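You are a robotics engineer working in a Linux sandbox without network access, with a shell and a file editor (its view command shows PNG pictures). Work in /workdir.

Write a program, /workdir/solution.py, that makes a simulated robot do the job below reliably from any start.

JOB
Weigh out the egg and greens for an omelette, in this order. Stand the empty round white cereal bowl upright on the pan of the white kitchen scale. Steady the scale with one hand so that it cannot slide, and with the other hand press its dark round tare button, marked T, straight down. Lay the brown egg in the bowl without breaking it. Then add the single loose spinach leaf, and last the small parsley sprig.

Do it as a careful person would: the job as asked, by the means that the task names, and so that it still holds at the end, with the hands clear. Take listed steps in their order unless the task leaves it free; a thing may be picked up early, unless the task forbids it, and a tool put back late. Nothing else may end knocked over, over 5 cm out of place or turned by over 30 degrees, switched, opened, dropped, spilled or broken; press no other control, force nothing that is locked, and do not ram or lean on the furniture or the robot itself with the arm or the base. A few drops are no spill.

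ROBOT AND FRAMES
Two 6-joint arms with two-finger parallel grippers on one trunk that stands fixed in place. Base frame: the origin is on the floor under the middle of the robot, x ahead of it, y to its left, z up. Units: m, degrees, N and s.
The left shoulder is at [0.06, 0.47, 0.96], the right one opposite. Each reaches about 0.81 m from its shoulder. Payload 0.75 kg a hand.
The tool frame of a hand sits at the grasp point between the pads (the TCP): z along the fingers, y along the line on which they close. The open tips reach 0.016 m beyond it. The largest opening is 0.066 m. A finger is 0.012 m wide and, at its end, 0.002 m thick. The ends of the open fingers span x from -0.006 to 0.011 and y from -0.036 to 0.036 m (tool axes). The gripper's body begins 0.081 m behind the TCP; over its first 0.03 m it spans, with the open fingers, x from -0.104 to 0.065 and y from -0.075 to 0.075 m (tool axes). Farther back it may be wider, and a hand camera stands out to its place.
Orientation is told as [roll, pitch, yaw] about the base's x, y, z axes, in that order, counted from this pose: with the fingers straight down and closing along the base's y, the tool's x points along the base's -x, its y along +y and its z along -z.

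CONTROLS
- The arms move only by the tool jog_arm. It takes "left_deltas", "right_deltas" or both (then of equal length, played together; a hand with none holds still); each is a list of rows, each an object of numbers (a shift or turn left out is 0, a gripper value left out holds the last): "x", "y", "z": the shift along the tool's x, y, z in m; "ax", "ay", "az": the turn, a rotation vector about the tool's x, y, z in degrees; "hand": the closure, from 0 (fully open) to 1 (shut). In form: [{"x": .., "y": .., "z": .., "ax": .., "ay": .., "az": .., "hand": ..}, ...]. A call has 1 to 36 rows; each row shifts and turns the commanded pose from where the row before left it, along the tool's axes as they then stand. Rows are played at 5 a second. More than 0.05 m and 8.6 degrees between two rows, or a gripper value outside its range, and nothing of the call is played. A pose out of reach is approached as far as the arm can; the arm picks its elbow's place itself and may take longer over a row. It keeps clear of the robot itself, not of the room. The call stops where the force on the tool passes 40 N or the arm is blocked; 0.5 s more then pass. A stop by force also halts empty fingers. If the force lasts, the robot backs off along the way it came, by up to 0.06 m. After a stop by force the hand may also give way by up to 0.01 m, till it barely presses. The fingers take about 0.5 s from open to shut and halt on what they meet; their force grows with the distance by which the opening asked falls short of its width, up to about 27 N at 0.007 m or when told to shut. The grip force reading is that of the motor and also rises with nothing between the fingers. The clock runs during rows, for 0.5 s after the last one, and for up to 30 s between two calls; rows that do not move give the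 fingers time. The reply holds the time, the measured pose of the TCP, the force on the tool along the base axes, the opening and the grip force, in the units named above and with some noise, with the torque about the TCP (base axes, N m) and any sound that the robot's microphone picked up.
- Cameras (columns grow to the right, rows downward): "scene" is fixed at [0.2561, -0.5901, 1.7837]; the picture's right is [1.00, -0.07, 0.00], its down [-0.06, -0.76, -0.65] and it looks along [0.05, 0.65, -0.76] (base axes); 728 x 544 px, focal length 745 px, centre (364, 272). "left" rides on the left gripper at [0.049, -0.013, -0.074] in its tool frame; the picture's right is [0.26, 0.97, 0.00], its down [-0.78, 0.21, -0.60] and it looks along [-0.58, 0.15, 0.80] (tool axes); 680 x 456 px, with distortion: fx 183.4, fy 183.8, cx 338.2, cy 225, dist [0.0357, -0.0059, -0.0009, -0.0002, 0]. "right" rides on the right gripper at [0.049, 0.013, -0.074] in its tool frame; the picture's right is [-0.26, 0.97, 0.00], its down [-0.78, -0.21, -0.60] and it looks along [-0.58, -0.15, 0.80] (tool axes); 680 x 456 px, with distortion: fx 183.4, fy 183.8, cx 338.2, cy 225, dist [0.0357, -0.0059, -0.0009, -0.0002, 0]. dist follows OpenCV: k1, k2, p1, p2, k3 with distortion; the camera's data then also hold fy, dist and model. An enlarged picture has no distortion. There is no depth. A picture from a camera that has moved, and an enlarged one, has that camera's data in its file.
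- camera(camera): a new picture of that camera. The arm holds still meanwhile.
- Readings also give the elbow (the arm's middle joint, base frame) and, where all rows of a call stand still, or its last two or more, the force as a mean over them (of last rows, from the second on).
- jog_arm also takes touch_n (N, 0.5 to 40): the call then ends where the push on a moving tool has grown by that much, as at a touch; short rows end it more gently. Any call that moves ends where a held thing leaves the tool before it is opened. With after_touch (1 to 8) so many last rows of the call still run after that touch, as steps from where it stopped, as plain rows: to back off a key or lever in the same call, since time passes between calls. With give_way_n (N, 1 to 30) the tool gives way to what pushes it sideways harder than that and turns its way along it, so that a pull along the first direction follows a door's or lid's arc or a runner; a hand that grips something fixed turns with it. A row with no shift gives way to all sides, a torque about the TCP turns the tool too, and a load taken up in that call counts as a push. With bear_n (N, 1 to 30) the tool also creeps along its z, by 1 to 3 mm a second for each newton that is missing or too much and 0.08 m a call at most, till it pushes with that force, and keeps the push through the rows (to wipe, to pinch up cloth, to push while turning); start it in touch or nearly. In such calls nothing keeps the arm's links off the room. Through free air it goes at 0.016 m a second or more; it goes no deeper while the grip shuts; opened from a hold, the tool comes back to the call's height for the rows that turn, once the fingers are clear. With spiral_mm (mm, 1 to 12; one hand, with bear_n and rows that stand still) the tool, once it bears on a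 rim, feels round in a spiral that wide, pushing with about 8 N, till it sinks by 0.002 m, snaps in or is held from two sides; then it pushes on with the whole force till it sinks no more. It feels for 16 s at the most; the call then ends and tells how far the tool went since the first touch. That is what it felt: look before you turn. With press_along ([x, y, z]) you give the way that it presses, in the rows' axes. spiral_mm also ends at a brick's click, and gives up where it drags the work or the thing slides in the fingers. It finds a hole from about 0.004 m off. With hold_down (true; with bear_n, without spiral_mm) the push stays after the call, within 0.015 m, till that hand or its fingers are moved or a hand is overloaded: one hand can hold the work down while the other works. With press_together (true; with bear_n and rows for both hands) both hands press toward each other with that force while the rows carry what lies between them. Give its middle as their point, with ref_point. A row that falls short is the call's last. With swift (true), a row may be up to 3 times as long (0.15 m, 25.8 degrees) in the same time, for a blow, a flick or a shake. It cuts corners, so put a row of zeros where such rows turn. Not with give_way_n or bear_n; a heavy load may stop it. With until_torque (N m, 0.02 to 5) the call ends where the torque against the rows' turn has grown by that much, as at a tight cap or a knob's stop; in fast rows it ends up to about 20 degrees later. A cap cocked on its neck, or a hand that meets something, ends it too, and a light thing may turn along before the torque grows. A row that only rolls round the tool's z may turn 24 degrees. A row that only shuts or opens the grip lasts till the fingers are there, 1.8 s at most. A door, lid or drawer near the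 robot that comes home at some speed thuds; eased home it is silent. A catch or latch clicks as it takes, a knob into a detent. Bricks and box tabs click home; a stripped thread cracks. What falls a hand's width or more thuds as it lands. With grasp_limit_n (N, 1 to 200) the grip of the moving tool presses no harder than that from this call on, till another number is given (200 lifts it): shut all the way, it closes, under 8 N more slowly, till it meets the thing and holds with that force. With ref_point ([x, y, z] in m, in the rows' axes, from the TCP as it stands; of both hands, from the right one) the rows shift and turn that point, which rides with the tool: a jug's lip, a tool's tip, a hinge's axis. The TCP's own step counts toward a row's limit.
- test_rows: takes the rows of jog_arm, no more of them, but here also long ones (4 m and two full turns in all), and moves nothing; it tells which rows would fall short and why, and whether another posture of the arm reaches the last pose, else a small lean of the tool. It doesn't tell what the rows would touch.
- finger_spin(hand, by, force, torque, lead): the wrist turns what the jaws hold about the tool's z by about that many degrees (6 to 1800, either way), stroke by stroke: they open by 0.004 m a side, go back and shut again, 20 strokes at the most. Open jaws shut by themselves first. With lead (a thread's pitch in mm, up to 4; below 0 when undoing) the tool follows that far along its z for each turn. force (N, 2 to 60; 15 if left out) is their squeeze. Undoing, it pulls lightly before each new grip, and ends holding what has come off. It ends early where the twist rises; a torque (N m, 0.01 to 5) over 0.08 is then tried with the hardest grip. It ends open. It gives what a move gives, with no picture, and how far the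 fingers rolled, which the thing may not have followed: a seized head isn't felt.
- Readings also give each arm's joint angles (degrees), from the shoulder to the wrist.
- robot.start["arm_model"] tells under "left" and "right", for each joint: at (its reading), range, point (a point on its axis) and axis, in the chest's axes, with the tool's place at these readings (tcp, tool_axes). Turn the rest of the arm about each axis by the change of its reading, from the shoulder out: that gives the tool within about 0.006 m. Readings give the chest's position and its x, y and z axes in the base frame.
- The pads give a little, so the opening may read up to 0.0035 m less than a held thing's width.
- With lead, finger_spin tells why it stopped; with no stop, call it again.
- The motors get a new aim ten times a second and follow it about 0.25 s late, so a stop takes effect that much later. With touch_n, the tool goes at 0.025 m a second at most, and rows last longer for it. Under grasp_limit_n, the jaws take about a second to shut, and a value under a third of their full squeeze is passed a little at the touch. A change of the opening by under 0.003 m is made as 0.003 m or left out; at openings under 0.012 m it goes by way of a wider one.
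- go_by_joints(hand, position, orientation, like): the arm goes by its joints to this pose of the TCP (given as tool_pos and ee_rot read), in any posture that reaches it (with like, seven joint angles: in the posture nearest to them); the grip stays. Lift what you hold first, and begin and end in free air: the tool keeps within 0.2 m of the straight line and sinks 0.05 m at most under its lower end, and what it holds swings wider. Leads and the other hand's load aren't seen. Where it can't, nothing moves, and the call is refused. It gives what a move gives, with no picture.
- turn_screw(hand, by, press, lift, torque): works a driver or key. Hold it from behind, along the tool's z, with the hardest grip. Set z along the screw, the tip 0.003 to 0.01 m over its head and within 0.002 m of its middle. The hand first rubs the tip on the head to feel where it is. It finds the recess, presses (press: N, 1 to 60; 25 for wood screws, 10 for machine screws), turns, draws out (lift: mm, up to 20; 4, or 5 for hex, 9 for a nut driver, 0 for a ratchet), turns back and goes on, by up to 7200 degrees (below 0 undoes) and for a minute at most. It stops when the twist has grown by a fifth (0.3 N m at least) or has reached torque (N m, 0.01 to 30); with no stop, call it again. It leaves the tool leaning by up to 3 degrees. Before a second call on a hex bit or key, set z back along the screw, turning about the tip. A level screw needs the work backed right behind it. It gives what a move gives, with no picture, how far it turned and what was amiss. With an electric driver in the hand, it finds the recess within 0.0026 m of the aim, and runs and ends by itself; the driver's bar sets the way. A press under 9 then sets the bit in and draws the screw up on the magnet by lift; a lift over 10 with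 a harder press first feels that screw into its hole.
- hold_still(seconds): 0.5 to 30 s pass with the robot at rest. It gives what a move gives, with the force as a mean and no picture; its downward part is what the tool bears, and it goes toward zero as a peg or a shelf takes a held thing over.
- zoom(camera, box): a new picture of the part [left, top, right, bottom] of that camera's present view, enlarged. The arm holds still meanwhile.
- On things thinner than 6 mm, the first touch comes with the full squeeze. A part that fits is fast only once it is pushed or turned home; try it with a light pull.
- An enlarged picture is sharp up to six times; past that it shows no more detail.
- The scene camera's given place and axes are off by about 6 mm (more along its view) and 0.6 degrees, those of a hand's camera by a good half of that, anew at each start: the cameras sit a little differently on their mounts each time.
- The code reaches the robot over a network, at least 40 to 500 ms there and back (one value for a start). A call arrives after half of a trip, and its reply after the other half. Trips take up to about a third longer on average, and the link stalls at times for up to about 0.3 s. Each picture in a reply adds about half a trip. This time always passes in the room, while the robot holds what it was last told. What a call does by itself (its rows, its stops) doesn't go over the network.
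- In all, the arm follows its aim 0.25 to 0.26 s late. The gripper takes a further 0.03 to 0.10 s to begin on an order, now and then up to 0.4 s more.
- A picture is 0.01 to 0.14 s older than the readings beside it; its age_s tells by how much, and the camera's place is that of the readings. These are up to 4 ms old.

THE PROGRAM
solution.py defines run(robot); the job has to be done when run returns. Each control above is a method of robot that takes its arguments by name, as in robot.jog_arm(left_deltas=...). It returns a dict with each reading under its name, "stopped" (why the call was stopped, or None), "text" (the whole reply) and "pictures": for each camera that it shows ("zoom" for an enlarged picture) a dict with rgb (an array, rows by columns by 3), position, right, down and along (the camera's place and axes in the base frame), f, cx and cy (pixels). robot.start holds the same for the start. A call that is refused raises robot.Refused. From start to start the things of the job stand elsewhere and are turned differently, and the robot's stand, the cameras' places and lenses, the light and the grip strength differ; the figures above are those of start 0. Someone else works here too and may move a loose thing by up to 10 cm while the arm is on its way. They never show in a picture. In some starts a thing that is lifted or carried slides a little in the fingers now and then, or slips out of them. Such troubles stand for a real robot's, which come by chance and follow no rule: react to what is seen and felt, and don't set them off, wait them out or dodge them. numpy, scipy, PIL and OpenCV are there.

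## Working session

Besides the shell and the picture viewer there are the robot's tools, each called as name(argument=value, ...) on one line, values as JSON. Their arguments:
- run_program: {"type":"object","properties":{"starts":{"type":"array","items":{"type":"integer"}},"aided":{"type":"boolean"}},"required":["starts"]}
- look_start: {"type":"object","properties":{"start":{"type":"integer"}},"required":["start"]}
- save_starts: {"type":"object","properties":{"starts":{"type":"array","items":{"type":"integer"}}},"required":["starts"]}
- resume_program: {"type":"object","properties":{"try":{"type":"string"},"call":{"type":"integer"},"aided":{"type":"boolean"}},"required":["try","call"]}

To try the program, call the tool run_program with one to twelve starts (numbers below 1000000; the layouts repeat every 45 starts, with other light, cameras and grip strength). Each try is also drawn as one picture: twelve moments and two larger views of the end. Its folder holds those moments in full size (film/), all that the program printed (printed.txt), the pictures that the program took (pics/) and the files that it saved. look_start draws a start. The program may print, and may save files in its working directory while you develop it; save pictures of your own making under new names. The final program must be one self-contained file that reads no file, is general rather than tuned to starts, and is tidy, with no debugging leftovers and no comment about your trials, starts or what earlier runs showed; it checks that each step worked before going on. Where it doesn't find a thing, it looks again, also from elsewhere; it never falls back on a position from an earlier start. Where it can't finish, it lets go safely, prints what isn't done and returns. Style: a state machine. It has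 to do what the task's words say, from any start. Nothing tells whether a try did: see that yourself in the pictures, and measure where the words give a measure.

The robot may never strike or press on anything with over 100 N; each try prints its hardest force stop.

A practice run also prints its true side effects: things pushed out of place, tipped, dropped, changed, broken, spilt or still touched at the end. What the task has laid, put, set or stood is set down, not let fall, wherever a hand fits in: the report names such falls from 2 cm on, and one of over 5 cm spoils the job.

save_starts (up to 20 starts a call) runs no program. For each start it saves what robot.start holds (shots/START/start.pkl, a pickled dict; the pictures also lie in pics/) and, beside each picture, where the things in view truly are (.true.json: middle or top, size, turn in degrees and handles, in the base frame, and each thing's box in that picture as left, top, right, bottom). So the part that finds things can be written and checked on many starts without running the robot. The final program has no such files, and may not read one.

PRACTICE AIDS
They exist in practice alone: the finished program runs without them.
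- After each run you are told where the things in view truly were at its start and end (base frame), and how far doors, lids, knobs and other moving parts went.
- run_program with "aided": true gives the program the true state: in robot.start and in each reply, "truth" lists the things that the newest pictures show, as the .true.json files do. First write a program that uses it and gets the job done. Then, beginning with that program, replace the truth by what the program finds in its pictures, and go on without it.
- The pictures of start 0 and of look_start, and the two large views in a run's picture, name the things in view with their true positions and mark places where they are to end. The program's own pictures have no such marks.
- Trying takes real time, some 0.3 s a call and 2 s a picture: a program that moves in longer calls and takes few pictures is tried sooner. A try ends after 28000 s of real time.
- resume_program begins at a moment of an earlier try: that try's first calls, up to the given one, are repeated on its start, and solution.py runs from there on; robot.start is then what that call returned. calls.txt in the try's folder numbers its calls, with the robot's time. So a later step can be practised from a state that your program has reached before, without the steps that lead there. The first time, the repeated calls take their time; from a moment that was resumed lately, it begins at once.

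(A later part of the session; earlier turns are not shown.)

```bash
cd /workdir; cat src/30_plan.py
```

```text
# ---------------------------------------------------------------- room for the hand

# Rail, motor, camera and wrist of the gripper, in tool axes.
GRIPPER_BOXES = (((-0.030, -0.075, -0.101), (0.030, 0.075, -0.073)),
                 ((-0.115, -0.027, -0.134), (-0.050, 0.027, -0.083)),
                 ((0.038, -0.030, -0.094), (0.065, 0.030, -0.069)),
                 ((-0.030, -0.030, -0.230), (0.030, 0.030, -0.110)))
ROOMY = 0.012
RELAY_COST = 6.0
WORST_COST = 40.0


def box_surface(low, high, spacing):
    ticks = [np.linspace(a, b, int(np.ceil((b - a) / spacing)) + 1) for a, b in zip(low, high)]
    points = np.stack(np.meshgrid(*ticks), -1).reshape(-1, len(low))
    return points[np.any((points == low) | (points == high), 1)]


@lru_cache(maxsize=None)
def gripper_surface(opening_mm, spacing=0.007):
    """Points on the gripper, in tool axes."""
    parts = [box_surface(low, high, 1.3 * spacing) for low, high in GRIPPER_BOXES]
    for back in np.arange(0.0, 0.086, 0.7 * spacing):
        middle = np.interp(back, [0.0, 0.06], [TIP_MIDDLE, 0.0])
        half = np.interp(back, [0.0, 0.03, 0.06], [TIP_HALF_WIDTH, 0.016, 0.028])
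        thick = np.interp(back, [0.0, 0.02, 0.046, 0.06], [0.003, 0.011, 0.022, 0.026])
        section = box_surface((middle - half, 0.0), (middle + half, thick), spacing) + [0.0, opening_mm / 2000]
        parts += [at(section * [1, side], TIP - back) for side in (-1, 1)]
    return np.vstack(parts)


@lru_cache(maxsize=None)
def wall_distances():
    """Distance from the bowl's wall for each millimetre of radius and height."""
    wall = np.vstack([np.linspace(a, b, 12) for a, b in zip(BOWL_WALL, BOWL_WALL[1:])])
    grid = np.stack(np.meshgrid(*[np.arange(140) * 0.001] * 2, indexing="ij"), -1)
    return norm(grid[:, :, None] - wall).min(-1) - WALL_HALF


def bowl_balls(foot):
    spokes = heading(degrees(0, 345, 15))
    return np.vstack([np.c_[foot + at(radius * spokes, z), np.full(len(spokes), 0.005)] for radius, z in BOWL_WALL[1:]])


def arm_balls(arm, pose, opening=0.0):
    """Balls that cover an arm's gripper and forearm at the pose, with room to spare."""
    elbow, wrist, _ = arm_points(arm.side, arm.joints_for(pose))
    hand = pose.carry(gripper_surface(round(1000 * opening), 0.022))
    return np.vstack([np.c_[hand, np.full(len(hand), 0.02)], np.c_[np.linspace(wrist, elbow, 8), np.full(8, 0.06)]])


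def in_hand(pose, balls):
    return np.c_[pose.local(balls[:, :3]), balls[:, 3]]


def lowest_tip(axes, opening=0.0):
    """The point of the fingertips, in tool axes, that first meets a level surface."""
    corners = np.array([[TIP_MIDDLE + x * TIP_HALF_WIDTH, y * (opening / 2 + 0.002), TIP] for x in (-1, 1) for y in (-1, 1)])
    heights = corners @ axes[2]
    return np.average(corners, 0, np.exp((heights.min() - heights) / 0.0007))


@dataclass
class Room:
    """What stands on the counter.

    The fingertips may touch whatever is no higher than floor. The bowl counts as larger by berth.
    """
    scale: Scale
    bowl: np.ndarray
    balls: np.ndarray
    floor: float = COUNTER
    berth: float = 0.0

    def also(self, balls):
        return replace(self, balls=np.vstack([self.balls, balls]))

    def distance(self, points, tips=False):
        beyond = np.concatenate([np.abs(self.scale.local(points)) - SCALE_HALF, points[..., 2:] - SCALE_TOP], -1)
        scale = norm(np.maximum(beyond, 0)) + np.minimum(beyond.max(-1), 0)
        distance = np.minimum(points[..., 2] - COUNTER + tips, scale + tips * (self.floor >= SCALE_TOP))
        if self.bowl is not None:
            offset = points - self.bowl
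            radius, height = (np.clip(np.rint(1000 * v), 0, 139).astype(int) for v in (norm(offset[..., :2]), offset[..., 2]))
            distance = np.minimum(distance, wall_distances()[radius, height] - self.berth)
        if len(self.balls):
            flat = points.reshape(-1, 3)
            gaps = (cdist(flat, self.balls[:, :3]) - self.balls[:, 3]).min(1)
            distance = np.minimum(distance, gaps.reshape(distance.shape))
        return distance

    def gap(self, balls, tips=False):
        return np.min(self.distance(balls[..., :3], tips) - balls[..., 3], -1)

    def clearance(self, pose, opening, touching=True):
        local = gripper_surface(round(1000 * opening), 0.007 if touching else 0.012)
        points = pose.carry(local)
        top = max(SCALE_TOP + BOWL_HEIGHT, np.max(self.balls[:, 2] + self.balls[:, 3], initial=0.0))
        near = points[:, 2] < top + 0.04
        return np.min(self.distance(points[near], touching & (local[near, 2] > TIP - 0.025)), initial=0.04)

    def crowding(self, pose, opening):
        """The cost of coming down to the pose so near to other things."""
        least = ROOMY
        for height in (0.0, 0.02, 0.045):
            least = min(least, self.clearance(pose.shifted(height * UP), opening))
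            if least < 0.001:
                return np.inf
        return ((ROOMY - least) / 0.005) ** 2


# ---------------------------------------------------------------- choosing poses

@dataclass
class Choice:
    """A pose for an arm, the opening with which it goes there, and what speaks against it."""
    cost: float
    arm: Arm = None
    pose: Pose = None
    opening: float = 0.0
    detail: object = None

    def __bool__(self):
        return bool(self.cost < WORST_COST)


def cheapest(choices):
    return min(choices, key=lambda choice: choice.cost, default=Choice(np.inf))


def strain(arm, points, axes, laden=False):
    """The cost of stretching the arm to the poses."""
    stretch = norm(points - HAND * axes[..., 2] - arm.shoulder - arm.shift)
    easy, unit, most = (0.555, 0.011, 0.587) if laden else (0.56, 0.02, 0.605)
    return np.where(stretch < most, (np.maximum(stretch - easy, 0) / unit) ** 2.5, np.inf)


def choose(arm, room, points, axes, costs, openings, further=None, laden=False):
    """The cheapest pose that the arm reaches with room for its hand; its detail is its index."""
    costs = costs + strain(arm, points, axes, laden)
    openings = np.broadcast_to(openings, costs.shape)
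    best = Choice(WORST_COST)
    for k in np.argsort(costs):
        if costs[k] >= best.cost - 0.05:
            break
        pose = Pose(points[k], axes[k])
        if not arm.reaches(pose):
            continue
        cost = costs[k] + room.crowding(pose, openings[k])
        if further and cost < best.cost:
            cost += further(k, pose)
        if cost < best.cost:
            best = Choice(cost, arm, pose, float(openings[k]), k)
    return best


def stances(outward, spins, leans, swerves=(0.0,)):
    """Tool axes that lean about the bearing outward and are spun about the fingers; and their three angles."""
    angles = np.array([(spin, lean, swerve) for spin, lean, swerve in product(spins, leans, swerves) if lean or not swerve])
    return np.array([tool_axes(outward + swerve + spin, lean, outward + swerve) for spin, lean, swerve in angles]), *angles.T


def plan_touch(arm, room, points, costs, lean_scale, grain):
    """A pose in which the shut fingertips come down on one of the points on the scale; its detail is that one's index."""
    axes, spins, leans, swerves = stances(arm.outward(points[0]), degrees(-120, 120, 30 * grain),
                                          degrees(0, 56, 4 * grain), degrees(-60, 60, 15 * grain))
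    tips = np.array([a @ lowest_tip(a) for a in axes])
    costs = np.add.outer(costs, (leans / lean_scale) ** 2 + 0.15 * spins ** 2 + 0.3 * swerves ** 2)
    best = choose(arm, replace(room, floor=SCALE_TOP, berth=0.004), (points[:, None] - tips).reshape(-1, 3),
                  np.tile(axes, (len(points), 1, 1)), costs.ravel(), 0.0)
    return replace(best, detail=best.detail // len(axes)) if best else best


# Places on the scale's casing, off its pan, for the steadying hand; and what speaks against each.
STEADY_PLACES = np.array([[0.090, -0.064], [0.072, -0.068], [-0.102, 0.052], [-0.102, -0.052], [-0.102, 0.0]])
STEADY_COSTS = np.array([0.0, 0.3, 3.0, 3.0, 3.5])


def plan_press(arm, room):
    return plan_touch(arm, room, at(room.scale.place(BUTTON), BUTTON_TOP)[None], np.zeros(1), np.radians(16), 1)


def plan_tare(arms, room, steady_costs):
    """The pressing arm's pose, with the steadying arm's as its detail."""
    places = at(room.scale.place(STEADY_PLACES), SCALE_TOP)
    plans = []
    for presser, holder in (arms, arms[::-1]):
        press = plan_press(presser, room)
        if press.cost < cheapest(plans).cost and press:
            beside = room.also(arm_balls(presser, press.pose))
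            steady = plan_touch(holder, beside, places, steady_costs, np.radians(35), 2)
            plans.append(replace(press, cost=press.cost + steady.cost, detail=steady))
    return cheapest(plans)


def plan_food_grasp(arm, room, food, seen, bias=0.0):
    """A grasp across the food; its detail is the width that the fingers should find."""
    options = []
    tilts = [tilt for tilt in degrees(-24, 24, 8) if food.tilt_cost * tilt ** 2 < 5]
    for swing, place in product(degrees(-90, 80, 10), food.grips):
        along, across = heading(seen.angle + swing), heading(seen.angle + swing + np.pi / 2)
        offsets = seen.outline - seen.xy
        strip = offsets[np.abs(offsets @ along - place) < 0.009] @ across
        cost = food.turn_cost * swing ** 2 + (place / 0.025) ** 2
        if len(strip) < 20 or np.ptp(strip) > 0.058 or cost > 8:
            continue
        width = np.ptp(strip)
        grip = at(seen.xy + place * along + (strip.min() + strip.max()) / 2 * across, seen.floor + food.middle)
        cost += (max(width - 0.043, 0) / 0.008) ** 2 + (max(0.026 - width, 0) / 0.005) ** 2
        for facing in (seen.angle + swing, seen.angle + swing + np.pi):
            spin = wrap(facing - arm.outward(seen.xy))
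            for lean, tilt in product(degrees(-45, 45, 7.5), tilts):
                axes = rot_z(facing) @ rot_x(tilt + bias) @ rot_y(-lean) @ FINGERS_DOWN
                if food is SPINACH:
                    # Only the lowest part of the fingertips gets hold of the leaf's edge.
                    point = at(grip, seen.floor) - axes @ lowest_tip(axes) - 0.006 * at(axes[:, 2], 0.0)
                else:
                    point = grip - axes @ [TIP_MIDDLE, 0.0, TIP - food.bite]
                opening = min(width + 0.022, FULL_OPENING)
                tip_drop = TIP * axes[2, 2] + TIP_MIDDLE * axes[2, 0] - TIP_HALF_WIDTH * abs(axes[2, 0]) - opening / 2 * abs(axes[2, 1])
                point[2] = max(point[2], seen.floor + 0.001 - tip_drop)
                awkward = min(food.lean_cost * lean ** 2, 12 + 4 * lean ** 2) + food.tilt_cost * tilt ** 2 + 0.05 * spin ** 4
                options.append((point, axes, cost + awkward, opening, width))
    if not options:
        return Choice(np.inf)
    points, axes, costs, openings, widths = map(np.array, zip(*options))
    best = choose(arm, replace(room, floor=seen.floor), points, axes, costs, openings)
    return replace(best, detail=widths[best.detail]) if best else best


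RIM_GRIP = np.array([0.0693, 0.053])
RIM_LEAN = np.radians(16)
RIM_SAG = np.radians(6)
RIM_OPENING = 0.042


def rim_pose(arm, foot, inward, lean):
    """Fingers astride the bowl's wall, at the place from which its middle lies toward the bearing inward."""
    sideways = -np.pi / 2 if arm.side == "left" else np.pi / 2
    axes = tool_axes(inward + sideways, lean, inward)
    return Pose(foot + at(-RIM_GRIP[0] * heading(inward), RIM_GRIP[1]) - TIP_MIDDLE * axes[:, 0], axes)


def plan_rim(arm, room, feet, costs, lean, further=None):
    """A hold on the rim of the bowl standing at one of the feet; its detail is that foot."""
    swerves = degrees(-60, 60, 15)
    poses = [rim_pose(arm, foot, arm.outward(foot) + swerve, lean) for foot in feet for swerve in swerves]
    best = choose(arm, replace(room, bowl=None), np.array([pose.point for pose in poses]),
                  np.array([pose.axes for pose in poses]), np.add.outer(costs, swerves ** 2).ravel(), RIM_OPENING,
                  further and (lambda k, _: further(k // len(swerves))), laden=True)
    return replace(best, detail=feet[best.detail // len(swerves)]) if best else best


def plan_release(arm, room, food, load, opening):
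    """Where in the bowl to let go of the food, whose balls load gives in tool axes: as low as it goes."""
    outward = arm.outward(room.bowl)
    axes, spins, leans, _ = stances(outward, degrees(-150, 150, 30), degrees(0, 54, 6))
    offsets = (rings(0.006, 0.011, 0.016) if food is EGG else rings(0.010, 0.020, 0.030)) @ rot_z(outward)[:2, :2].T
    middle = np.average(load[:, :3], 0, load[:, 3] ** 2)
    middles = np.repeat(room.bowl + at(offsets, BOWL_HEIGHT + 0.05), len(axes), 0)
    axes = np.tile(axes, (len(offsets), 1, 1))
    costs = np.tile(2 * leans ** 2 + 0.1 * spins ** 2, len(offsets))
    near = np.isfinite(strain(arm, at(middles, room.bowl[2] + 0.02) - axes @ middle, axes))
    middles, axes, costs = middles[near], axes[near], costs[near]
    if not len(costs):
        return Choice(np.inf)
    spread = np.einsum("nij,bj->nbi", axes, load[:, :3] - middle)
    inside = replace(room, balls=room.balls[norm(room.balls[:, :2] - room.bowl[:2]) < RIM_RADIUS])
    for _ in range(10):
        middles[:, 2] -= np.maximum((inside.distance(middles[:, None] + spread) - load[:, 3]).min(1), 0)
    if food is EGG:
        # At the far side of the bowl's floor, where it leaves room for the greens.
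        costs = costs + np.minimum((norm(middles[:, :2] - room.bowl[:2] - 0.016 * heading(outward)) / 0.009) ** 2, 3.0)
    lifts = np.array([0.0, 0.003, 0.007] if food is EGG else [0.0, 0.005, 0.010, 0.016])
    middles = (middles + lifts[:, None, None] * UP).reshape(-1, 3)
    axes, costs = np.tile(axes, (len(lifts), 1, 1)), np.add.outer(300 * lifts, costs).ravel()
    height = np.maximum(middles[:, 2] - room.bowl[2] - BOWL_FLOOR - food.middle, 0)
    return choose(arm, room, middles - axes @ middle, axes, costs + (height / (0.005 if food is EGG else 0.011)) ** 2, opening)


def reach_cost(arm, bowl):
    """Roughly what it costs the arm to lay something in the bowl; far out, its leaning hand meets the rim."""
    distance = arm.distance(bowl)
    return (max(distance - 0.565, 0) / 0.03) ** 2 + (max(distance - 0.622, 0) / 0.008) ** 2


def plan_bowl_on_pan(arm, arms, room, foods):
    """The bowl on the pan, as near its middle as reaching it, the button and its inside allows."""
    offsets = rings(0.011, 0.022, 0.033, count=12)
    feet = at(room.scale.place(PAN) + offsets, SCALE_TOP)
    costs = (norm(offsets) / 0.012) ** 2 + 12 * (norm(offsets) > 0.025)
    for k, foot in enumerate(feet):
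        handed_on = RELAY_COST + min(reach_cost(other, foot) for other in arms)
        for seen in foods:
            direct = min((reach_cost(other, foot) + (max(other.distance(seen.xy) - 0.57, 0) / 0.04) ** 2 for other in arms))
            costs[k] += 0.6 * min(direct, handed_on)

    @lru_cache(maxsize=None)
    def pressing(k):
        return min(min(plan_press(other, replace(room, bowl=feet[k])).cost for other in arms), 20)

    return plan_rim(arm, room, feet, costs - costs.min(), RIM_LEAN + RIM_SAG, pressing)


def spots_within(hull, margin):
    grid = np.stack(np.meshgrid(np.arange(*WORK_AREA[:, 0], 0.015), np.arange(-0.25, 0.25, 0.015)), -1).reshape(-1, 2)
    return grid[np.all(grid @ hull.equations[:, :2].T + hull.equations[:, 2] < -margin, 1)]


def plan_bowl_relay(giver, taker, room, hull):
    """A place on the counter or the scale from which the other arm can take the bowl on."""
    spots = spots_within(hull, FOOT_RADIUS)
    on_scale = np.all(np.abs(room.scale.local(spots) - PAN) < PAN_HALF - FOOT_RADIUS + 0.006, 1)
    feet, costs = [], []
    for foot in at(spots, np.where(on_scale, SCALE_TOP, COUNTER))[taker.distance(spots) < 0.69]:
        gap = replace(room, bowl=None, floor=foot[2]).gap(bowl_balls(foot), True)
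        if gap > 0.004:
            feet.append(foot)
            costs.append((max(0.02 - gap, 0) / 0.008) ** 2)

    @lru_cache(maxsize=None)
    def taking(k):
        # The bowl may come to stand a little farther off than planned.
        foot = feet[k] + at(0.008 * heading(taker.outward(feet[k])), 0.0)
        return plan_rim(taker, room, foot[None], np.zeros(1), RIM_LEAN).cost

    return plan_rim(giver, room, np.array(feet), np.array(costs), RIM_LEAN + RIM_SAG, taking) if feet else Choice(np.inf)


def plan_food_relay(grasp, taker, room, food, seen, hull):
    """A place on the counter from which the other arm can take the food on; its detail is the food lying there."""
    options = []
    for xy, angle in product(spots_within(hull, 0.022), degrees(-150, 180, 30)):
        far = max(taker.distance(xy) - 0.55, 0)
        if far < 0.13 and grasp.arm.distance(xy) < 0.7:
            askew = np.sin(seen.angle + angle - taker.outward(xy)) ** 2
            cost = food.lean_cost * (far / 0.15) ** 2 + 15 * far * askew * food.turn_cost + 0.1 * angle ** 2
            point = at(xy, COUNTER) + rot_z(angle) @ (grasp.pose.point - at(seen.xy, seen.floor))
            options.append((point, rot_z(angle) @ grasp.pose.axes, cost, np.r_[xy, angle]))
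    if not options:
        return Choice(np.inf)
    points, axes, costs, places = map(np.array, zip(*options))

    def laid(k):
        return seen.moved(places[k, :2], places[k, 2], COUNTER)

    def hemmed_in(k, _):
        gap = room.gap(laid(k).balls, True)
        return (max(0.03 - gap, 0) / 0.012) ** 2 if gap > 0.005 else np.inf

    best = choose(grasp.arm, room, points, axes, costs, grasp.opening, hemmed_in)
    if not best:
        return best
    taken = plan_food_grasp(taker, room, food, laid(best.detail))
    return replace(best, cost=0.5 * best.cost + taken.cost, detail=laid(best.detail))


# ---------------------------------------------------------------- ways through the air

def travel(arm, end, room, load=None, opening=None, step=0.028):
    """Take the arm to the joint position end, rising over whatever is in the way of its hand or its load."""
    leaving, arriving = arm.folded(arm.joints), arm.folded(end)[::-1]
    if norm(end - arm.joints) < np.radians(6):
        leaving, arriving = [arm.joints], [end]
    way = np.linspace(leaving[-1], arriving[0], 17)
    heights = np.array([arm.pose_at(joints).point[2] for joints in way])
    lifts = np.maximum(np.linspace(heights[0], heights[-1], len(way)) - heights, 0)
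    width = max(arm.opening, opening or 0.0)

    def free(joints):
        pose = arm.pose_at(joints)
        return (room.clearance(pose, width, False) > 0.024
                and (load is None or room.gap(np.c_[pose.carry(load[:, :3]), load[:, 3]]) > 0.02))

    for k, joints in enumerate(way):
        while lifts[k] < 0.16 and not free(arm.raised(joints, lifts[k])):
            lifts[k] += 0.01
    lifts = ndimage.uniform_filter1d(ndimage.maximum_filter1d(lifts, 5), 3)
    middle = [way[0]] + [arm.raised(joints, lift) for joints, lift in zip(way, lifts)] + [way[-1]]
    legs = list(zip(leaving, leaving[1:])) + [middle] + list(zip(arriving, arriving[1:]))
    arm.follow([joints for leg in legs for joints in arm.paced(leg, step)], opening)
```

```bash
cd /workdir; cat src/10_vision.py
```

```text
# ---------------------------------------------------------------- pictures

def blur(image, sigma):
    return cv2.GaussianBlur(image, (0, 0), sigma)


def disc(radius):
    size = 2 * max(1, int(round(radius))) + 1
    return cv2.getStructuringElement(cv2.MORPH_ELLIPSE, (size, size))


def morph(mask, operation, radius):
    return cv2.morphologyEx(mask.astype(np.uint8), operation, disc(radius)) > 0


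def sample(image, pixels, outside=0.0):
    return ndimage.map_coordinates(image, [pixels[..., 1], pixels[..., 0]], order=1, cval=outside)


class View:
    """A picture together with its camera."""

    def __init__(self, picture):
        self.rgb = picture["rgb"]
        self.position = np.array(picture["position"], float)
        u, _, vt = np.linalg.svd([picture["right"], picture["down"], picture["along"]])
        self.axes = u @ vt
        self.focal = np.array([picture["f"], picture.get("fy", picture["f"])], float)
        self.middle = np.array([picture["cx"], picture["cy"]], float)
        self.distortion = np.array(picture.get("dist", np.zeros(5)), float)
        self.size = np.array(self.rgb.shape[1::-1])

    def project(self, points):
        local = (np.asarray(points) - self.position) @ self.axes.T
        depth = np.maximum(local[..., 2], 1e-4)
        x, y = local[..., 0] / depth, local[..., 1] / depth
        k1, k2, p1, p2, k3 = self.distortion
        r2 = np.minimum(x * x + y * y, 6.0)
        gain = 1 + r2 * (k1 + r2 * (k2 + r2 * k3))
        bent = [x * gain + 2 * p1 * x * y + p2 * (r2 + 2 * x * x),
                y * gain + p1 * (r2 + 2 * y * y) + 2 * p2 * x * y]
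        return np.stack(bent, -1) * self.focal + self.middle

    def shows(self, points, margin=0):
        pixels = self.project(points)
        return np.all((pixels >= margin) & (pixels <= self.size - 1 - margin), -1)

    def box(self, points):
        """The part of the picture that holds the points, or None if that is next to nothing."""
        pixels = np.clip(self.project(points), 0, self.size)
        low, high = pixels.min(0), pixels.max(0)
        return [float(v) for v in (*low, *high)] if np.all(high - low > 24) else None

    def slide(self, point, z):
        """Where the line of sight through the point reaches height z."""
        ray = point - self.position
        return self.position + ray * (z - self.position[2]) / ray[2]


class Plan:
    """A view redrawn from above on the level plane at height z, with the counter's white as 1."""

    def __init__(self, view, area, z, step=0.001):
        self.view, self.z, self.step = view, z, step
        self.origin = np.array(area[0], float)
        xs, ys = (np.arange(area[0][i], area[1][i], step) for i in (0, 1))
        self.xy = np.stack(np.meshgrid(xs, ys), -1)
        pixels = view.project(at(self.xy, z))
        self.seen = np.all((pixels >= 1) & (pixels <= view.size - 2), -1)
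        pixels = np.clip(pixels, -1, view.size).astype(np.float32)
        rgb = view.rgb.astype(np.float32)
        middle = at(np.mean(area, 0), z)
        pixels_per_step = view.focal[0] * step / norm(middle - view.position)
        if pixels_per_step > 1.3:
            rgb = blur(rgb, 0.4 * pixels_per_step)
        rgb = cv2.remap(rgb, pixels[..., 0], pixels[..., 1], cv2.INTER_LINEAR,
                        borderMode=cv2.BORDER_REPLICATE)
        self.rgb = rgb / self._white(rgb)
        red, green, blue = np.moveaxis(blur(self.rgb, 0.0006 / step), -1, 0)
        self.light = self.rgb.mean(-1)
        self.value = np.maximum(red, green)
        self.colour = (self.value - blue) / (self.value + 0.08) * self.seen
        self.greenness = (green - red) / (self.value + 0.08)
        self.hidden = ~self.seen | self._robot()

    def _white(self, rgb):
        pixels = rgb[::3, ::3][self.seen[::3, ::3]]
        pixels = pixels[(pixels.min(1) > 0.7 * pixels.max(1)) & (pixels.max(1) > 90)]
        if len(pixels) < 30:
            return np.full(3, 200.0, np.float32)
        light = pixels.mean(1)
        low, high = np.percentile(light, [55, 90])
        return pixels[(light >= low) & (light <= high)].mean(0)

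    def _robot(self):
        dark = (self.value < 0.45) & (self.colour < 0.15) & self.seen
        labels, count = ndimage.label(dark)
        large = np.bincount(labels.ravel(), minlength=count + 1) * self.step ** 2 > 0.0007
        large[labels[morph(~self.seen, cv2.MORPH_DILATE, 1)]] = True
        large[0] = False
        return morph(large[labels], cv2.MORPH_DILATE, 0.002 / self.step)

    def pick(self, image, xy, outside=0.0):
        return sample(image.astype(np.float32), (np.asarray(xy) - self.origin) / self.step, outside)


def around(xy, reach):
    return np.array([xy[:2] - reach, xy[:2] + reach])


# ---------------------------------------------------------------- finding the food

@dataclass
class Sighting:
    xy: np.ndarray
    angle: float        # direction of its longer side
    length: float
    width: float
    whole: bool         # nothing hides a part of it
    outline: np.ndarray  # points that it covers, stalk included
    balls: np.ndarray    # middles and radii of balls that fill it
    floor: float         # height of what it lies on

    def moved(self, xy, angle, floor):
        """The same thing turned by the angle and laid elsewhere."""
        spin = rot_z(angle)[:2, :2].T
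        balls = np.c_[(self.balls[:, :2] - self.xy) @ spin + xy, self.balls[:, 2:] + [floor - self.floor, 0.0]]
        return replace(self, xy=xy, angle=self.angle + angle, outline=(self.outline - self.xy) @ spin + xy,
                       balls=balls, floor=floor)


def fill_with_balls(plan, mask, thickest):
    depth = ndimage.distance_transform_edt(mask)[mask] * plan.step
    points, balls = plan.xy[mask], []
    while len(points) and len(balls) < 24:
        k = np.argmax(depth)
        radius = np.clip(depth[k], 0.003, thickest)
        balls.append([*points[k], plan.z, radius])
        left = norm(points - points[k]) > radius + 0.005
        points, depth = points[left], depth[left]
    return np.array(balls)


def food_mask(plan, food):
    coloured = plan.colour > 0.19
    if food is EGG:
        return ndimage.binary_fill_holes(coloured & (plan.greenness < -0.03) & (plan.greenness > -0.36))
    green = (plan.colour > 0.24) & (plan.greenness > -0.01) & (plan.value > 0.1)
    core = morph(green, cv2.MORPH_ERODE, 0.002 / plan.step).astype(np.float32)
    # In light and in shade, spinach is a yellower green than parsley.
    red_share, green_share = (blur(core * plan.rgb[..., k], 0.004 / plan.step) for k in (0, 1))
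    spinach = (green_share > 0.005) & (red_share > 0.79 * green_share)
    return green & (spinach if food is SPINACH else ~spinach)


def find_food(view, food, area, floor=COUNTER, step=0.001):
    """The best match for the food within the area, taken to lie at height floor, or None."""
    plan = Plan(view, area, floor + food.middle, step)
    mask = food_mask(plan, food)
    solid = morph(morph(mask, cv2.MORPH_CLOSE, 0.0015 / step), cv2.MORPH_OPEN, 0.004 / step)
    groups, count = ndimage.label(morph(solid, cv2.MORPH_DILATE, (0.006 if food is PARSLEY else 0.001) / step))
    best, least = None, np.inf
    for label in range(1, count + 1):
        blob = solid & (groups == label)
        body = plan.xy[blob]
        xy = body.mean(0)
        # Seen at a slant, the thing's height stretches its outline along the line of sight.
        slant = (xy - view.position[:2]) / (view.position[2] - plan.z)
        stretch = food.half_height ** 2 / 4 * np.outer(slant, slant)
        spread = np.cov(body.T)
        variances, directions = np.linalg.eigh(spread - stretch)
        width, length = 4 * np.sqrt(np.maximum(variances, 1e-6))
        expected = food.area * np.sqrt(1 + np.pi * food.half_height ** 2 / food.area * (slant @ slant))
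        share = len(body) * step ** 2 / expected
        if not 0.25 < share < 1.9 or length > (0.115 if food is PARSLEY else 0.085):
            continue
        near = morph(blob, cv2.MORPH_DILATE, 0.003 / step)
        rim = morph(blob, cv2.MORPH_DILATE, 0.012 / step) & ~morph(blob, cv2.MORPH_DILATE, 0.005 / step)
        edge = np.ones_like(blob)
        edge[1:-1, 1:-1] = plan.hidden[1:-1, 1:-1]
        cut = np.count_nonzero(near & edge) * step ** 2 > 2e-5
        misfit = abs(np.log(share)) + 3 * np.mean(mask[rim]) + 0.2 * cut
        if misfit < min(least, 1.7):
            parts, _ = ndimage.label(morph(mask, cv2.MORPH_DILATE, 0.002 / step))
            outline = blob | mask & np.isin(parts, parts[blob & mask])
            best, least = Sighting(xy, bearing(directions[:, 1]), length, width, share > 0.6 and not cut,
                                   plan.xy[outline], fill_with_balls(plan, outline, food.half_height), floor), misfit
    return best


# ---------------------------------------------------------------- finding the bowl

def rim_strength(plan, centres, radii):
    """How much the circles with these centres and radii look like the bright rim."""
    spokes = heading(np.linspace(0, 2 * np.pi, 120, endpoint=False))
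    light = blur(np.log(plan.light + 0.05), 0.0007 / plan.step)
    covered = morph(plan.hidden | (plan.colour > 0.2), cv2.MORPH_DILATE, 0.003 / plan.step)
    circles = centres[:, None] + radii[:, None, None] * spokes
    inner, top, outer = (plan.pick(light, circles + offset * spokes) for offset in (-0.004, 0.0, 0.004))
    seen = plan.pick(covered, circles, 1.0) < 0.5
    ridge = 0.6 * np.tanh((top - inner) / 0.035) + 0.4 * np.tanh((top - outer) / 0.035)
    return (ridge * seen).sum(1) / np.maximum(seen.sum(1), 70)


def find_bowl(view, area, floor=COUNTER):
    """The middle of the upright bowl within the area and the strength of the match, or None."""
    z, step = floor + BOWL_HEIGHT, 0.0015
    plan = Plan(view, [area[0] - 0.085, area[1] + 0.085], z, step)
    light = np.log(plan.light + 0.05)
    fine = blur(light, 0.8) - blur(light, 3.0)
    slope = cv2.Sobel(fine, cv2.CV_32F, 1, 0) + 1j * cv2.Sobel(fine, cv2.CV_32F, 0, 1)
    size = np.abs(slope) + 1e-6
    weight = size / (size + 0.04) * ~morph(plan.hidden | (plan.colour > 0.2), cv2.MORPH_DILATE, 2)
    offsets = np.arange(-54, 55) * step
    spoke = offsets[None, :] + 1j * offsets[:, None] + 1e-9
    inner, outer = (np.exp(-0.5 * ((np.abs(spoke) - r) / 0.0013) ** 2)
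                    for r in (RIM_RADIUS - 0.002, RIM_RADIUS + 0.002))
    votes = 0.0
    for power, ring in ((1, inner - 0.5 * outer), (2, 0.5 * (inner + outer))):
        field, kernel = weight * (slope / size) ** power, ring * (spoke / np.abs(spoke)) ** power
        for part in (np.real, np.imag):
            votes = votes + cv2.filter2D(part(field).astype(np.float32), -1, part(kernel).astype(np.float32),
                                         borderType=cv2.BORDER_CONSTANT)
    votes[np.any((plan.xy < area[0]) | (plan.xy > area[1]), -1)] = 0
    peaks = (votes == ndimage.maximum_filter(votes, 15)) & (votes > 0.6 * votes.max()) & (votes > 0)
    # From close by, a small error in the camera's height changes the rim's apparent size.
    shifts = np.arange(-0.004, 0.0041, 0.0008)
    fits = np.array(list(product(shifts, shifts, RIM_RADIUS + np.arange(-0.0045, 0.005, 0.0015))))
    best = None
    for xy in plan.xy[peaks][np.argsort(-votes[peaks])[:3]]:
        strengths = rim_strength(Plan(view, around(xy, 0.095), z, 0.0007), xy + fits[:, :2], fits[:, 2])
        if best is None or strengths.max() > best[1]:
            best = xy + fits[np.argmax(strengths), :2], strengths.max()
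    return best


def behind_bowl(eye, points, bowl):
    """Which of the points the bowl may hide from the eye."""
    rays = points - eye
    return np.any([norm((eye + rays * (bowl[2] + height - eye[2]) / rays[:, 2:] - bowl)[:, :2]) < radius
                   for height, radius in ((BOWL_HEIGHT, 0.083), (0.03, 0.072))], 0)


# ---------------------------------------------------------------- finding the scale

@dataclass
class Scale:
    xy: np.ndarray
    angle: float

    def place(self, uv):
        return self.xy + np.asarray(uv) @ rot_z(self.angle)[:2, :2].T

    def local(self, xy):
        return (np.asarray(xy)[..., :2] - self.xy) @ rot_z(self.angle)[:2, :2]

    def corners(self, margin=0.0):
        return at(self.place((SCALE_HALF + margin) * [[1, 1], [1, -1], [-1, -1], [-1, 1]]), SCALE_TOP)


def box_edges(middle, half, corner, spacing):
    """Points along a rectangle's straight sides, and the outward directions there."""
    points, normals = [], []
    for axis in (0, 1):
        reach = half[1 - axis] - corner
        for side in (-1, 1):
            normal = side * np.eye(2)[axis]
            for along in np.linspace(-reach, reach, int(2 * reach / spacing) + 1):
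                points.append(middle + normal * half + along * np.eye(2)[1 - axis])
                normals.append(normal)
    return np.array(points), np.array(normals)


def scale_edges():
    """The scale's edges about the middle of its face: points, outward directions and kinds."""
    spokes = heading(np.linspace(0, 2 * np.pi, 20, endpoint=False))
    parts = {"outline": box_edges(np.zeros(2), SCALE_HALF, 0.022, 0.006),
             "display": box_edges(DISPLAY, DISPLAY_HALF, 0.003, 0.0035),
             "button": (BUTTON + BUTTON_RADIUS * spokes, spokes)}
    kinds = np.concatenate([[kind] * len(points) for kind, (points, _) in parts.items()])
    points, normals = (at(np.vstack([part[i] for part in parts.values()]), 0.0) for i in (0, 1))
    return points, normals, kinds


class ScaleFit:
    """Fits the scale's edges to a view. A pose is the middle of its face and a rotation vector."""

    POINTS, NORMALS, KINDS = scale_edges()

    def __init__(self, view, angle, bowl=None):
        self.view, self.base, self.bowl = view, rot_z(angle), bowl
        rgb = np.log(view.rgb.astype(np.float32) + 8)
        self.light = blur(rgb.mean(-1), 0.9)
        self.green = blur(rgb[..., 1] - rgb[..., 0], 1.2)
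        white = np.percentile(self.light, 90)
        dark = morph(self.light < white - 0.8, cv2.MORPH_OPEN, 2)
        labels, _ = ndimage.label(dark)
        border = np.concatenate([labels[0], labels[-1], labels[:, 0], labels[:, -1]])
        coloured = blur(rgb[..., :2].max(-1) - rgb[..., 2], 1.2) > 0.4
        self.covered = morph(np.isin(labels, border[border > 0]) | coloured, cv2.MORPH_DILATE, 4).astype(np.float32)

    def edges(self, pose):
        axes = turn(pose[3:]) @ self.base
        points, normals = self.POINTS @ axes.T + pose[:3], self.NORMALS @ axes.T
        facing = np.sum((self.view.position - points) * normals, -1) > 0
        rise = np.where(self.KINDS == "button", np.where(facing, 0.0, BUTTON_TOP - SCALE_TOP),
                        np.where((self.KINDS == "outline") & facing, -SCALE_SLAB, 0.0))
        return points + rise[:, None] * axes[:, 2], normals

    def search(self, pose, reach):
        """For each edge point its pixel and direction, how far off the likeliest edge is and its strength."""
        points, normals = self.edges(pose)
        pixels = self.view.project(points)
        along = self.view.project(points + 0.001 * np.cross(UP, normals)) - pixels
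        across = along[:, ::-1] * [1, -1] / (norm(along)[:, None] + 1e-9)
        across *= np.sign(np.sum((self.view.project(points + 0.001 * normals) - pixels) * across, -1))[:, None]
        offsets = np.arange(-reach - 1, reach + 1.1, 0.5)
        line = pixels[:, None] + offsets[None, :, None] * across[:, None]
        light, green = (v[:, 4:] - v[:, :-4] for v in (sample(self.light, line), sample(self.green, line)))
        kinds = self.KINDS[:, None]
        strength = np.where(kinds == "outline", -0.6 * light - 2 * green,
                            np.where(kinds == "display", 0.3 * np.clip(light, -0.3, 0.1) - 2 * green, 0.4 * light))
        offsets = offsets[2:-2]
        best = np.argmax(strength * np.exp(-0.3 * (offsets / reach) ** 2), 1)
        clear = sample(self.covered, line, 1.0).max(1) < 0.5
        if self.bowl is not None:
            clear &= ~behind_bowl(self.view.position, points, self.bowl)
        return pixels, across, offsets[best], strength[np.arange(len(best)), best] * clear

    def score(self, pose, reach=0.001):
        """The share of the edges that are found within reach of where the pose puts them."""
        return np.mean(np.clip(self.search(pose, self.in_pixels(pose, reach))[3] / 0.04, 0, 1))

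    def in_pixels(self, pose, length):
        depth = max((pose[:3] - self.view.position) @ self.view.axes[2], 0.05)
        return max(1.5, round(2 * length * self.view.focal[0] / depth) / 2)

    def refine(self, pose, slack, reaches):
        """The fitted pose and its covariance. slack tells how far each of its numbers may stray; 0 pins it."""
        basis = np.diag(slack)[:, slack > 0]
        values = np.zeros(basis.shape[1])
        for length in reaches:
            reach = self.in_pixels(pose, length)
            pixels, across, offset, strength = self.search(pose + basis @ values, reach)
            weight = np.clip(strength / 0.03, 0, 1) * (strength > 0.008)
            target = pixels + across * offset[:, None]

            def residuals(v):
                miss = np.sum((self.view.project(self.edges(pose + basis @ v)[0]) - target) * across, -1)
                return np.concatenate([miss * weight, 0.5 * v])

            result = least_squares(residuals, values, loss="cauchy", f_scale=reach / 3, max_nfev=8)
            values = result.x
        # Neighbouring edge points err together, so each counts as known to a few pixels only.
        information = result.jac.T @ result.jac / 2.5 ** 2 + 0.01 * np.eye(len(values))
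        return pose + basis @ values, basis @ np.linalg.inv(information) @ basis.T


def dark_spots(plan):
    """How dark the plan is against its surroundings, and the button-like spots in it, best first."""
    white = blur(cv2.morphologyEx(blur(plan.light, 1.0), cv2.MORPH_CLOSE, disc(18)), 4.0)
    dark = (np.clip(1 - plan.light / (white + 1e-3), 0, 1) * (plan.colour < 0.2) * ~plan.hidden).astype(np.float32)
    radius = norm(np.stack(np.meshgrid(*[np.arange(-17, 18)] * 2), -1))
    spot, ring = radius < 8, (radius > 13) & (radius < 17)
    match = cv2.filter2D(dark, -1, (spot / spot.sum() - 1.5 * ring / ring.sum()).astype(np.float32))
    peaks = (match == ndimage.maximum_filter(match, 21)) & (match > 0.2)
    return dark, sorted(zip(plan.xy[peaks], match[peaks]), key=lambda pair: -pair[1])


def guesses_by_button(plan):
    """Poses of the scale that a dark round button with a display beside it suggests, best first."""
    dark, spots = dark_spots(plan)
    edge, outward = box_edges(DISPLAY - BUTTON, DISPLAY_HALF, 0.005, 0.005)
    tint = np.clip(plan.greenness, -0.2, 0.2) * (plan.colour < 0.2) * 3 + np.minimum(dark, 0.25)
    angles = np.radians(np.arange(0, 360, 2.0))
    turns = np.stack([rot_z(a)[:2, :2].T for a in angles])
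    guesses = []
    for xy, match in spots:
        inside, outside = (plan.pick(tint, xy + (edge + d * outward) @ turns) for d in (-0.004, 0.005))
        contrast = np.clip(inside - outside, -0.3, 0.3).mean(1)
        k = np.argmax(contrast)
        if contrast[k] > 0.06:
            guesses.append((contrast[k] + 0.3 * match, Scale(xy - BUTTON @ turns[k], angles[k])))
    return [scale for _, scale in sorted(guesses, key=lambda guess: -guess[0])[:3]]


def guesses_by_display(plan):
    """Poses of the scale that a pale green patch of the display's size suggests."""
    glass = (plan.greenness > 0.06) & (plan.colour < 0.24) & ~plan.hidden
    labels, count = ndimage.label(morph(morph(glass, cv2.MORPH_CLOSE, 5), cv2.MORPH_OPEN, 4))
    for label in range(1, count + 1):
        patch = plan.xy[labels == label]
        if 0.7 < len(patch) * plan.step ** 2 / np.prod(2 * DISPLAY_HALF) < 1.4:
            across = bearing(np.linalg.eigh(np.cov(patch.T))[1][:, 0])
            for angle in (across, across + np.pi):
                yield Scale(patch.mean(0) - rot_z(angle)[:2, :2] @ DISPLAY, angle)


def find_scale(view, area, bowl=None, known=None):
    """The scale, lying flat with its button or display within the area, and the strength of the match; or None."""
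    plan = Plan(view, area, SCALE_TOP + 0.001)
    best = None
    for guess in chain([known] if known else [], guesses_by_button(plan), guesses_by_display(plan)):
        fit = ScaleFit(view, guess.angle, bowl)
        pose, _ = fit.refine(np.r_[guess.xy, SCALE_TOP, 0, 0, 0], np.array([0.01, 0.01, 0, 0, 0, 0.1]),
                             (0.008, 0.005, 0.003, 0.0015))
        score = fit.score(pose)
        if best is None or score > best[1]:
            best = Scale(pose[:2], guess.angle + pose[5]), score
    return best


def sight_scale(view, scale, bowl=None):
    """Where the known scale seems to be in a view whose camera may be some degrees off.

    Gives the pose, its covariance and the strength of the match.
    """
    fit = ScaleFit(view, scale.angle, bowl)
    middle, button = at(scale.xy, SCALE_TOP), at(scale.place(BUTTON), SCALE_TOP + 0.001)
    starts = [np.r_[middle, 0, 0, 0]]
    for xy, _ in dark_spots(Plan(view, around(button, 0.11), button[2]))[1][:3]:
        expected, seen = (ray / norm(ray) for ray in (button - view.position, at(xy, button[2]) - view.position))
        swings = [turn(seen * roll) @ turn(np.cross(expected, seen)) for roll in np.radians(np.arange(-10, 11, 2))]
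        poses = [np.r_[view.position + swing @ (middle - view.position), turn_of(swing)] for swing in swings]
        starts += sorted(poses, key=lambda pose: -fit.score(pose, 0.004))[:2]
    slack = np.array([0.015, 0.015, 0.015, 0.05, 0.05, 0.05])
    fits = [fit.refine(start, slack, (0.008, 0.005, 0.003, 0.002, 0.0015)) for start in starts]
    return max(((pose, covariance, fit.score(pose)) for pose, covariance in fits), key=lambda result: result[2])


def find_button(view, scale):
    """The tare button near where it is expected, or None."""
    expected = scale.place(BUTTON)
    plan = Plan(view, around(expected, 0.05), BUTTON_TOP - 0.001)
    dark, spots = dark_spots(plan)
    for xy, _ in spots:
        if norm(xy - expected) < 0.025:
            blob = morph(dark > 0.4, cv2.MORPH_CLOSE, 4) & (norm(plan.xy - xy) < 1.5 * BUTTON_RADIUS)
            if 0.7 < blob.sum() * plan.step ** 2 / (np.pi * BUTTON_RADIUS ** 2) < 1.5:
                return plan.xy[blob].mean(0)
    return None


def text_length(view, scale):
    """How far the text on the scale's display runs, or None if the whole display is not in view."""
    step = 0.0005
    us, vs = (np.arange(-half, half, step) for half in DISPLAY_HALF + 0.009)
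    pixels = view.project(at(scale.place(DISPLAY + np.stack(np.meshgrid(us, vs), -1)), SCALE_TOP))
    red, green = (blur(np.log(sample(view.rgb[..., k].astype(np.float32), pixels) + 8), 1.0) for k in (0, 1))
    tint = green - red - np.percentile((green - red)[green > np.percentile(green, 70)], 30)
    labels, count = ndimage.label(morph(tint > 0.06, cv2.MORPH_OPEN, 1))
    if not count:
        return None
    outline = cv2.convexHull(np.argwhere(labels.T == 1 + np.argmax(np.bincount(labels.ravel())[1:])).astype(np.int32))
    glass = cv2.fillConvexPoly(np.zeros(labels.shape, np.uint8), outline, 1) > 0
    share = glass.sum() * step ** 2 / np.prod(2 * DISPLAY_HALF)
    glass = morph(glass, cv2.MORPH_ERODE, 2)
    ink = glass & (green < np.median(green[glass]) - 0.35) if 0.82 < share < 1.3 else np.zeros_like(glass)
    written = vs[ink.sum(1) > 1]
    trace("text", share, np.ptp(written) if len(written) else None)
    return np.ptp(written) if len(written) else None


def find_mount(view, tcp, axes, opening):
    """How far the hand's camera sits from its given place (tool axes), told by the open fingertips; or None."""
    step = 0.0002
    xs, ys = np.arange(-0.016, 0.028, step), np.arange(0.0, 0.058, step)
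    corners = []
    for side in (-1, 1):
        points = at(np.stack(np.meshgrid(xs, side * ys), -1), TIP) @ axes.T + tcp
        value = sample(blur(view.rgb.max(-1).astype(np.float32), 0.6), view.project(points))
        finger_level, back_level = np.percentile(value, [8, 70])
        dark = (value < finger_level + min(0.3 * (back_level - finger_level), 28)).astype(np.uint8)
        labels, count = ndimage.label(cv2.morphologyEx(dark, cv2.MORPH_OPEN, np.ones((9, 9), np.uint8)))
        if back_level < finger_level + 50 or count == 0:
            return None
        rows, columns = np.nonzero(labels == 1 + np.argmax(np.bincount(labels.ravel())[1:]))
        end = rows < rows.min() + 0.004 / step
        if rows.min() == 0 or columns.max() == len(xs) - 1 or columns.max() - columns[end].max() > 0.001 / step:
            return None
        corners.append([xs[columns[end].max()] + 3 * step, side * (ys[rows.min()] - step)])
    corners = np.array(corners)
    camera = (view.position - tcp) @ axes
    ratio = opening / (corners[1, 1] - corners[0, 1])
    seen = at(corners.mean(0), TIP) - camera
    offset = np.array([TIP_MIDDLE + TIP_HALF_WIDTH, 0.0, TIP]) - ratio * seen - camera
    return offset if abs(corners[0, 0] - corners[1, 0]) < 0.002 and norm(offset) < 0.018 else None
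```

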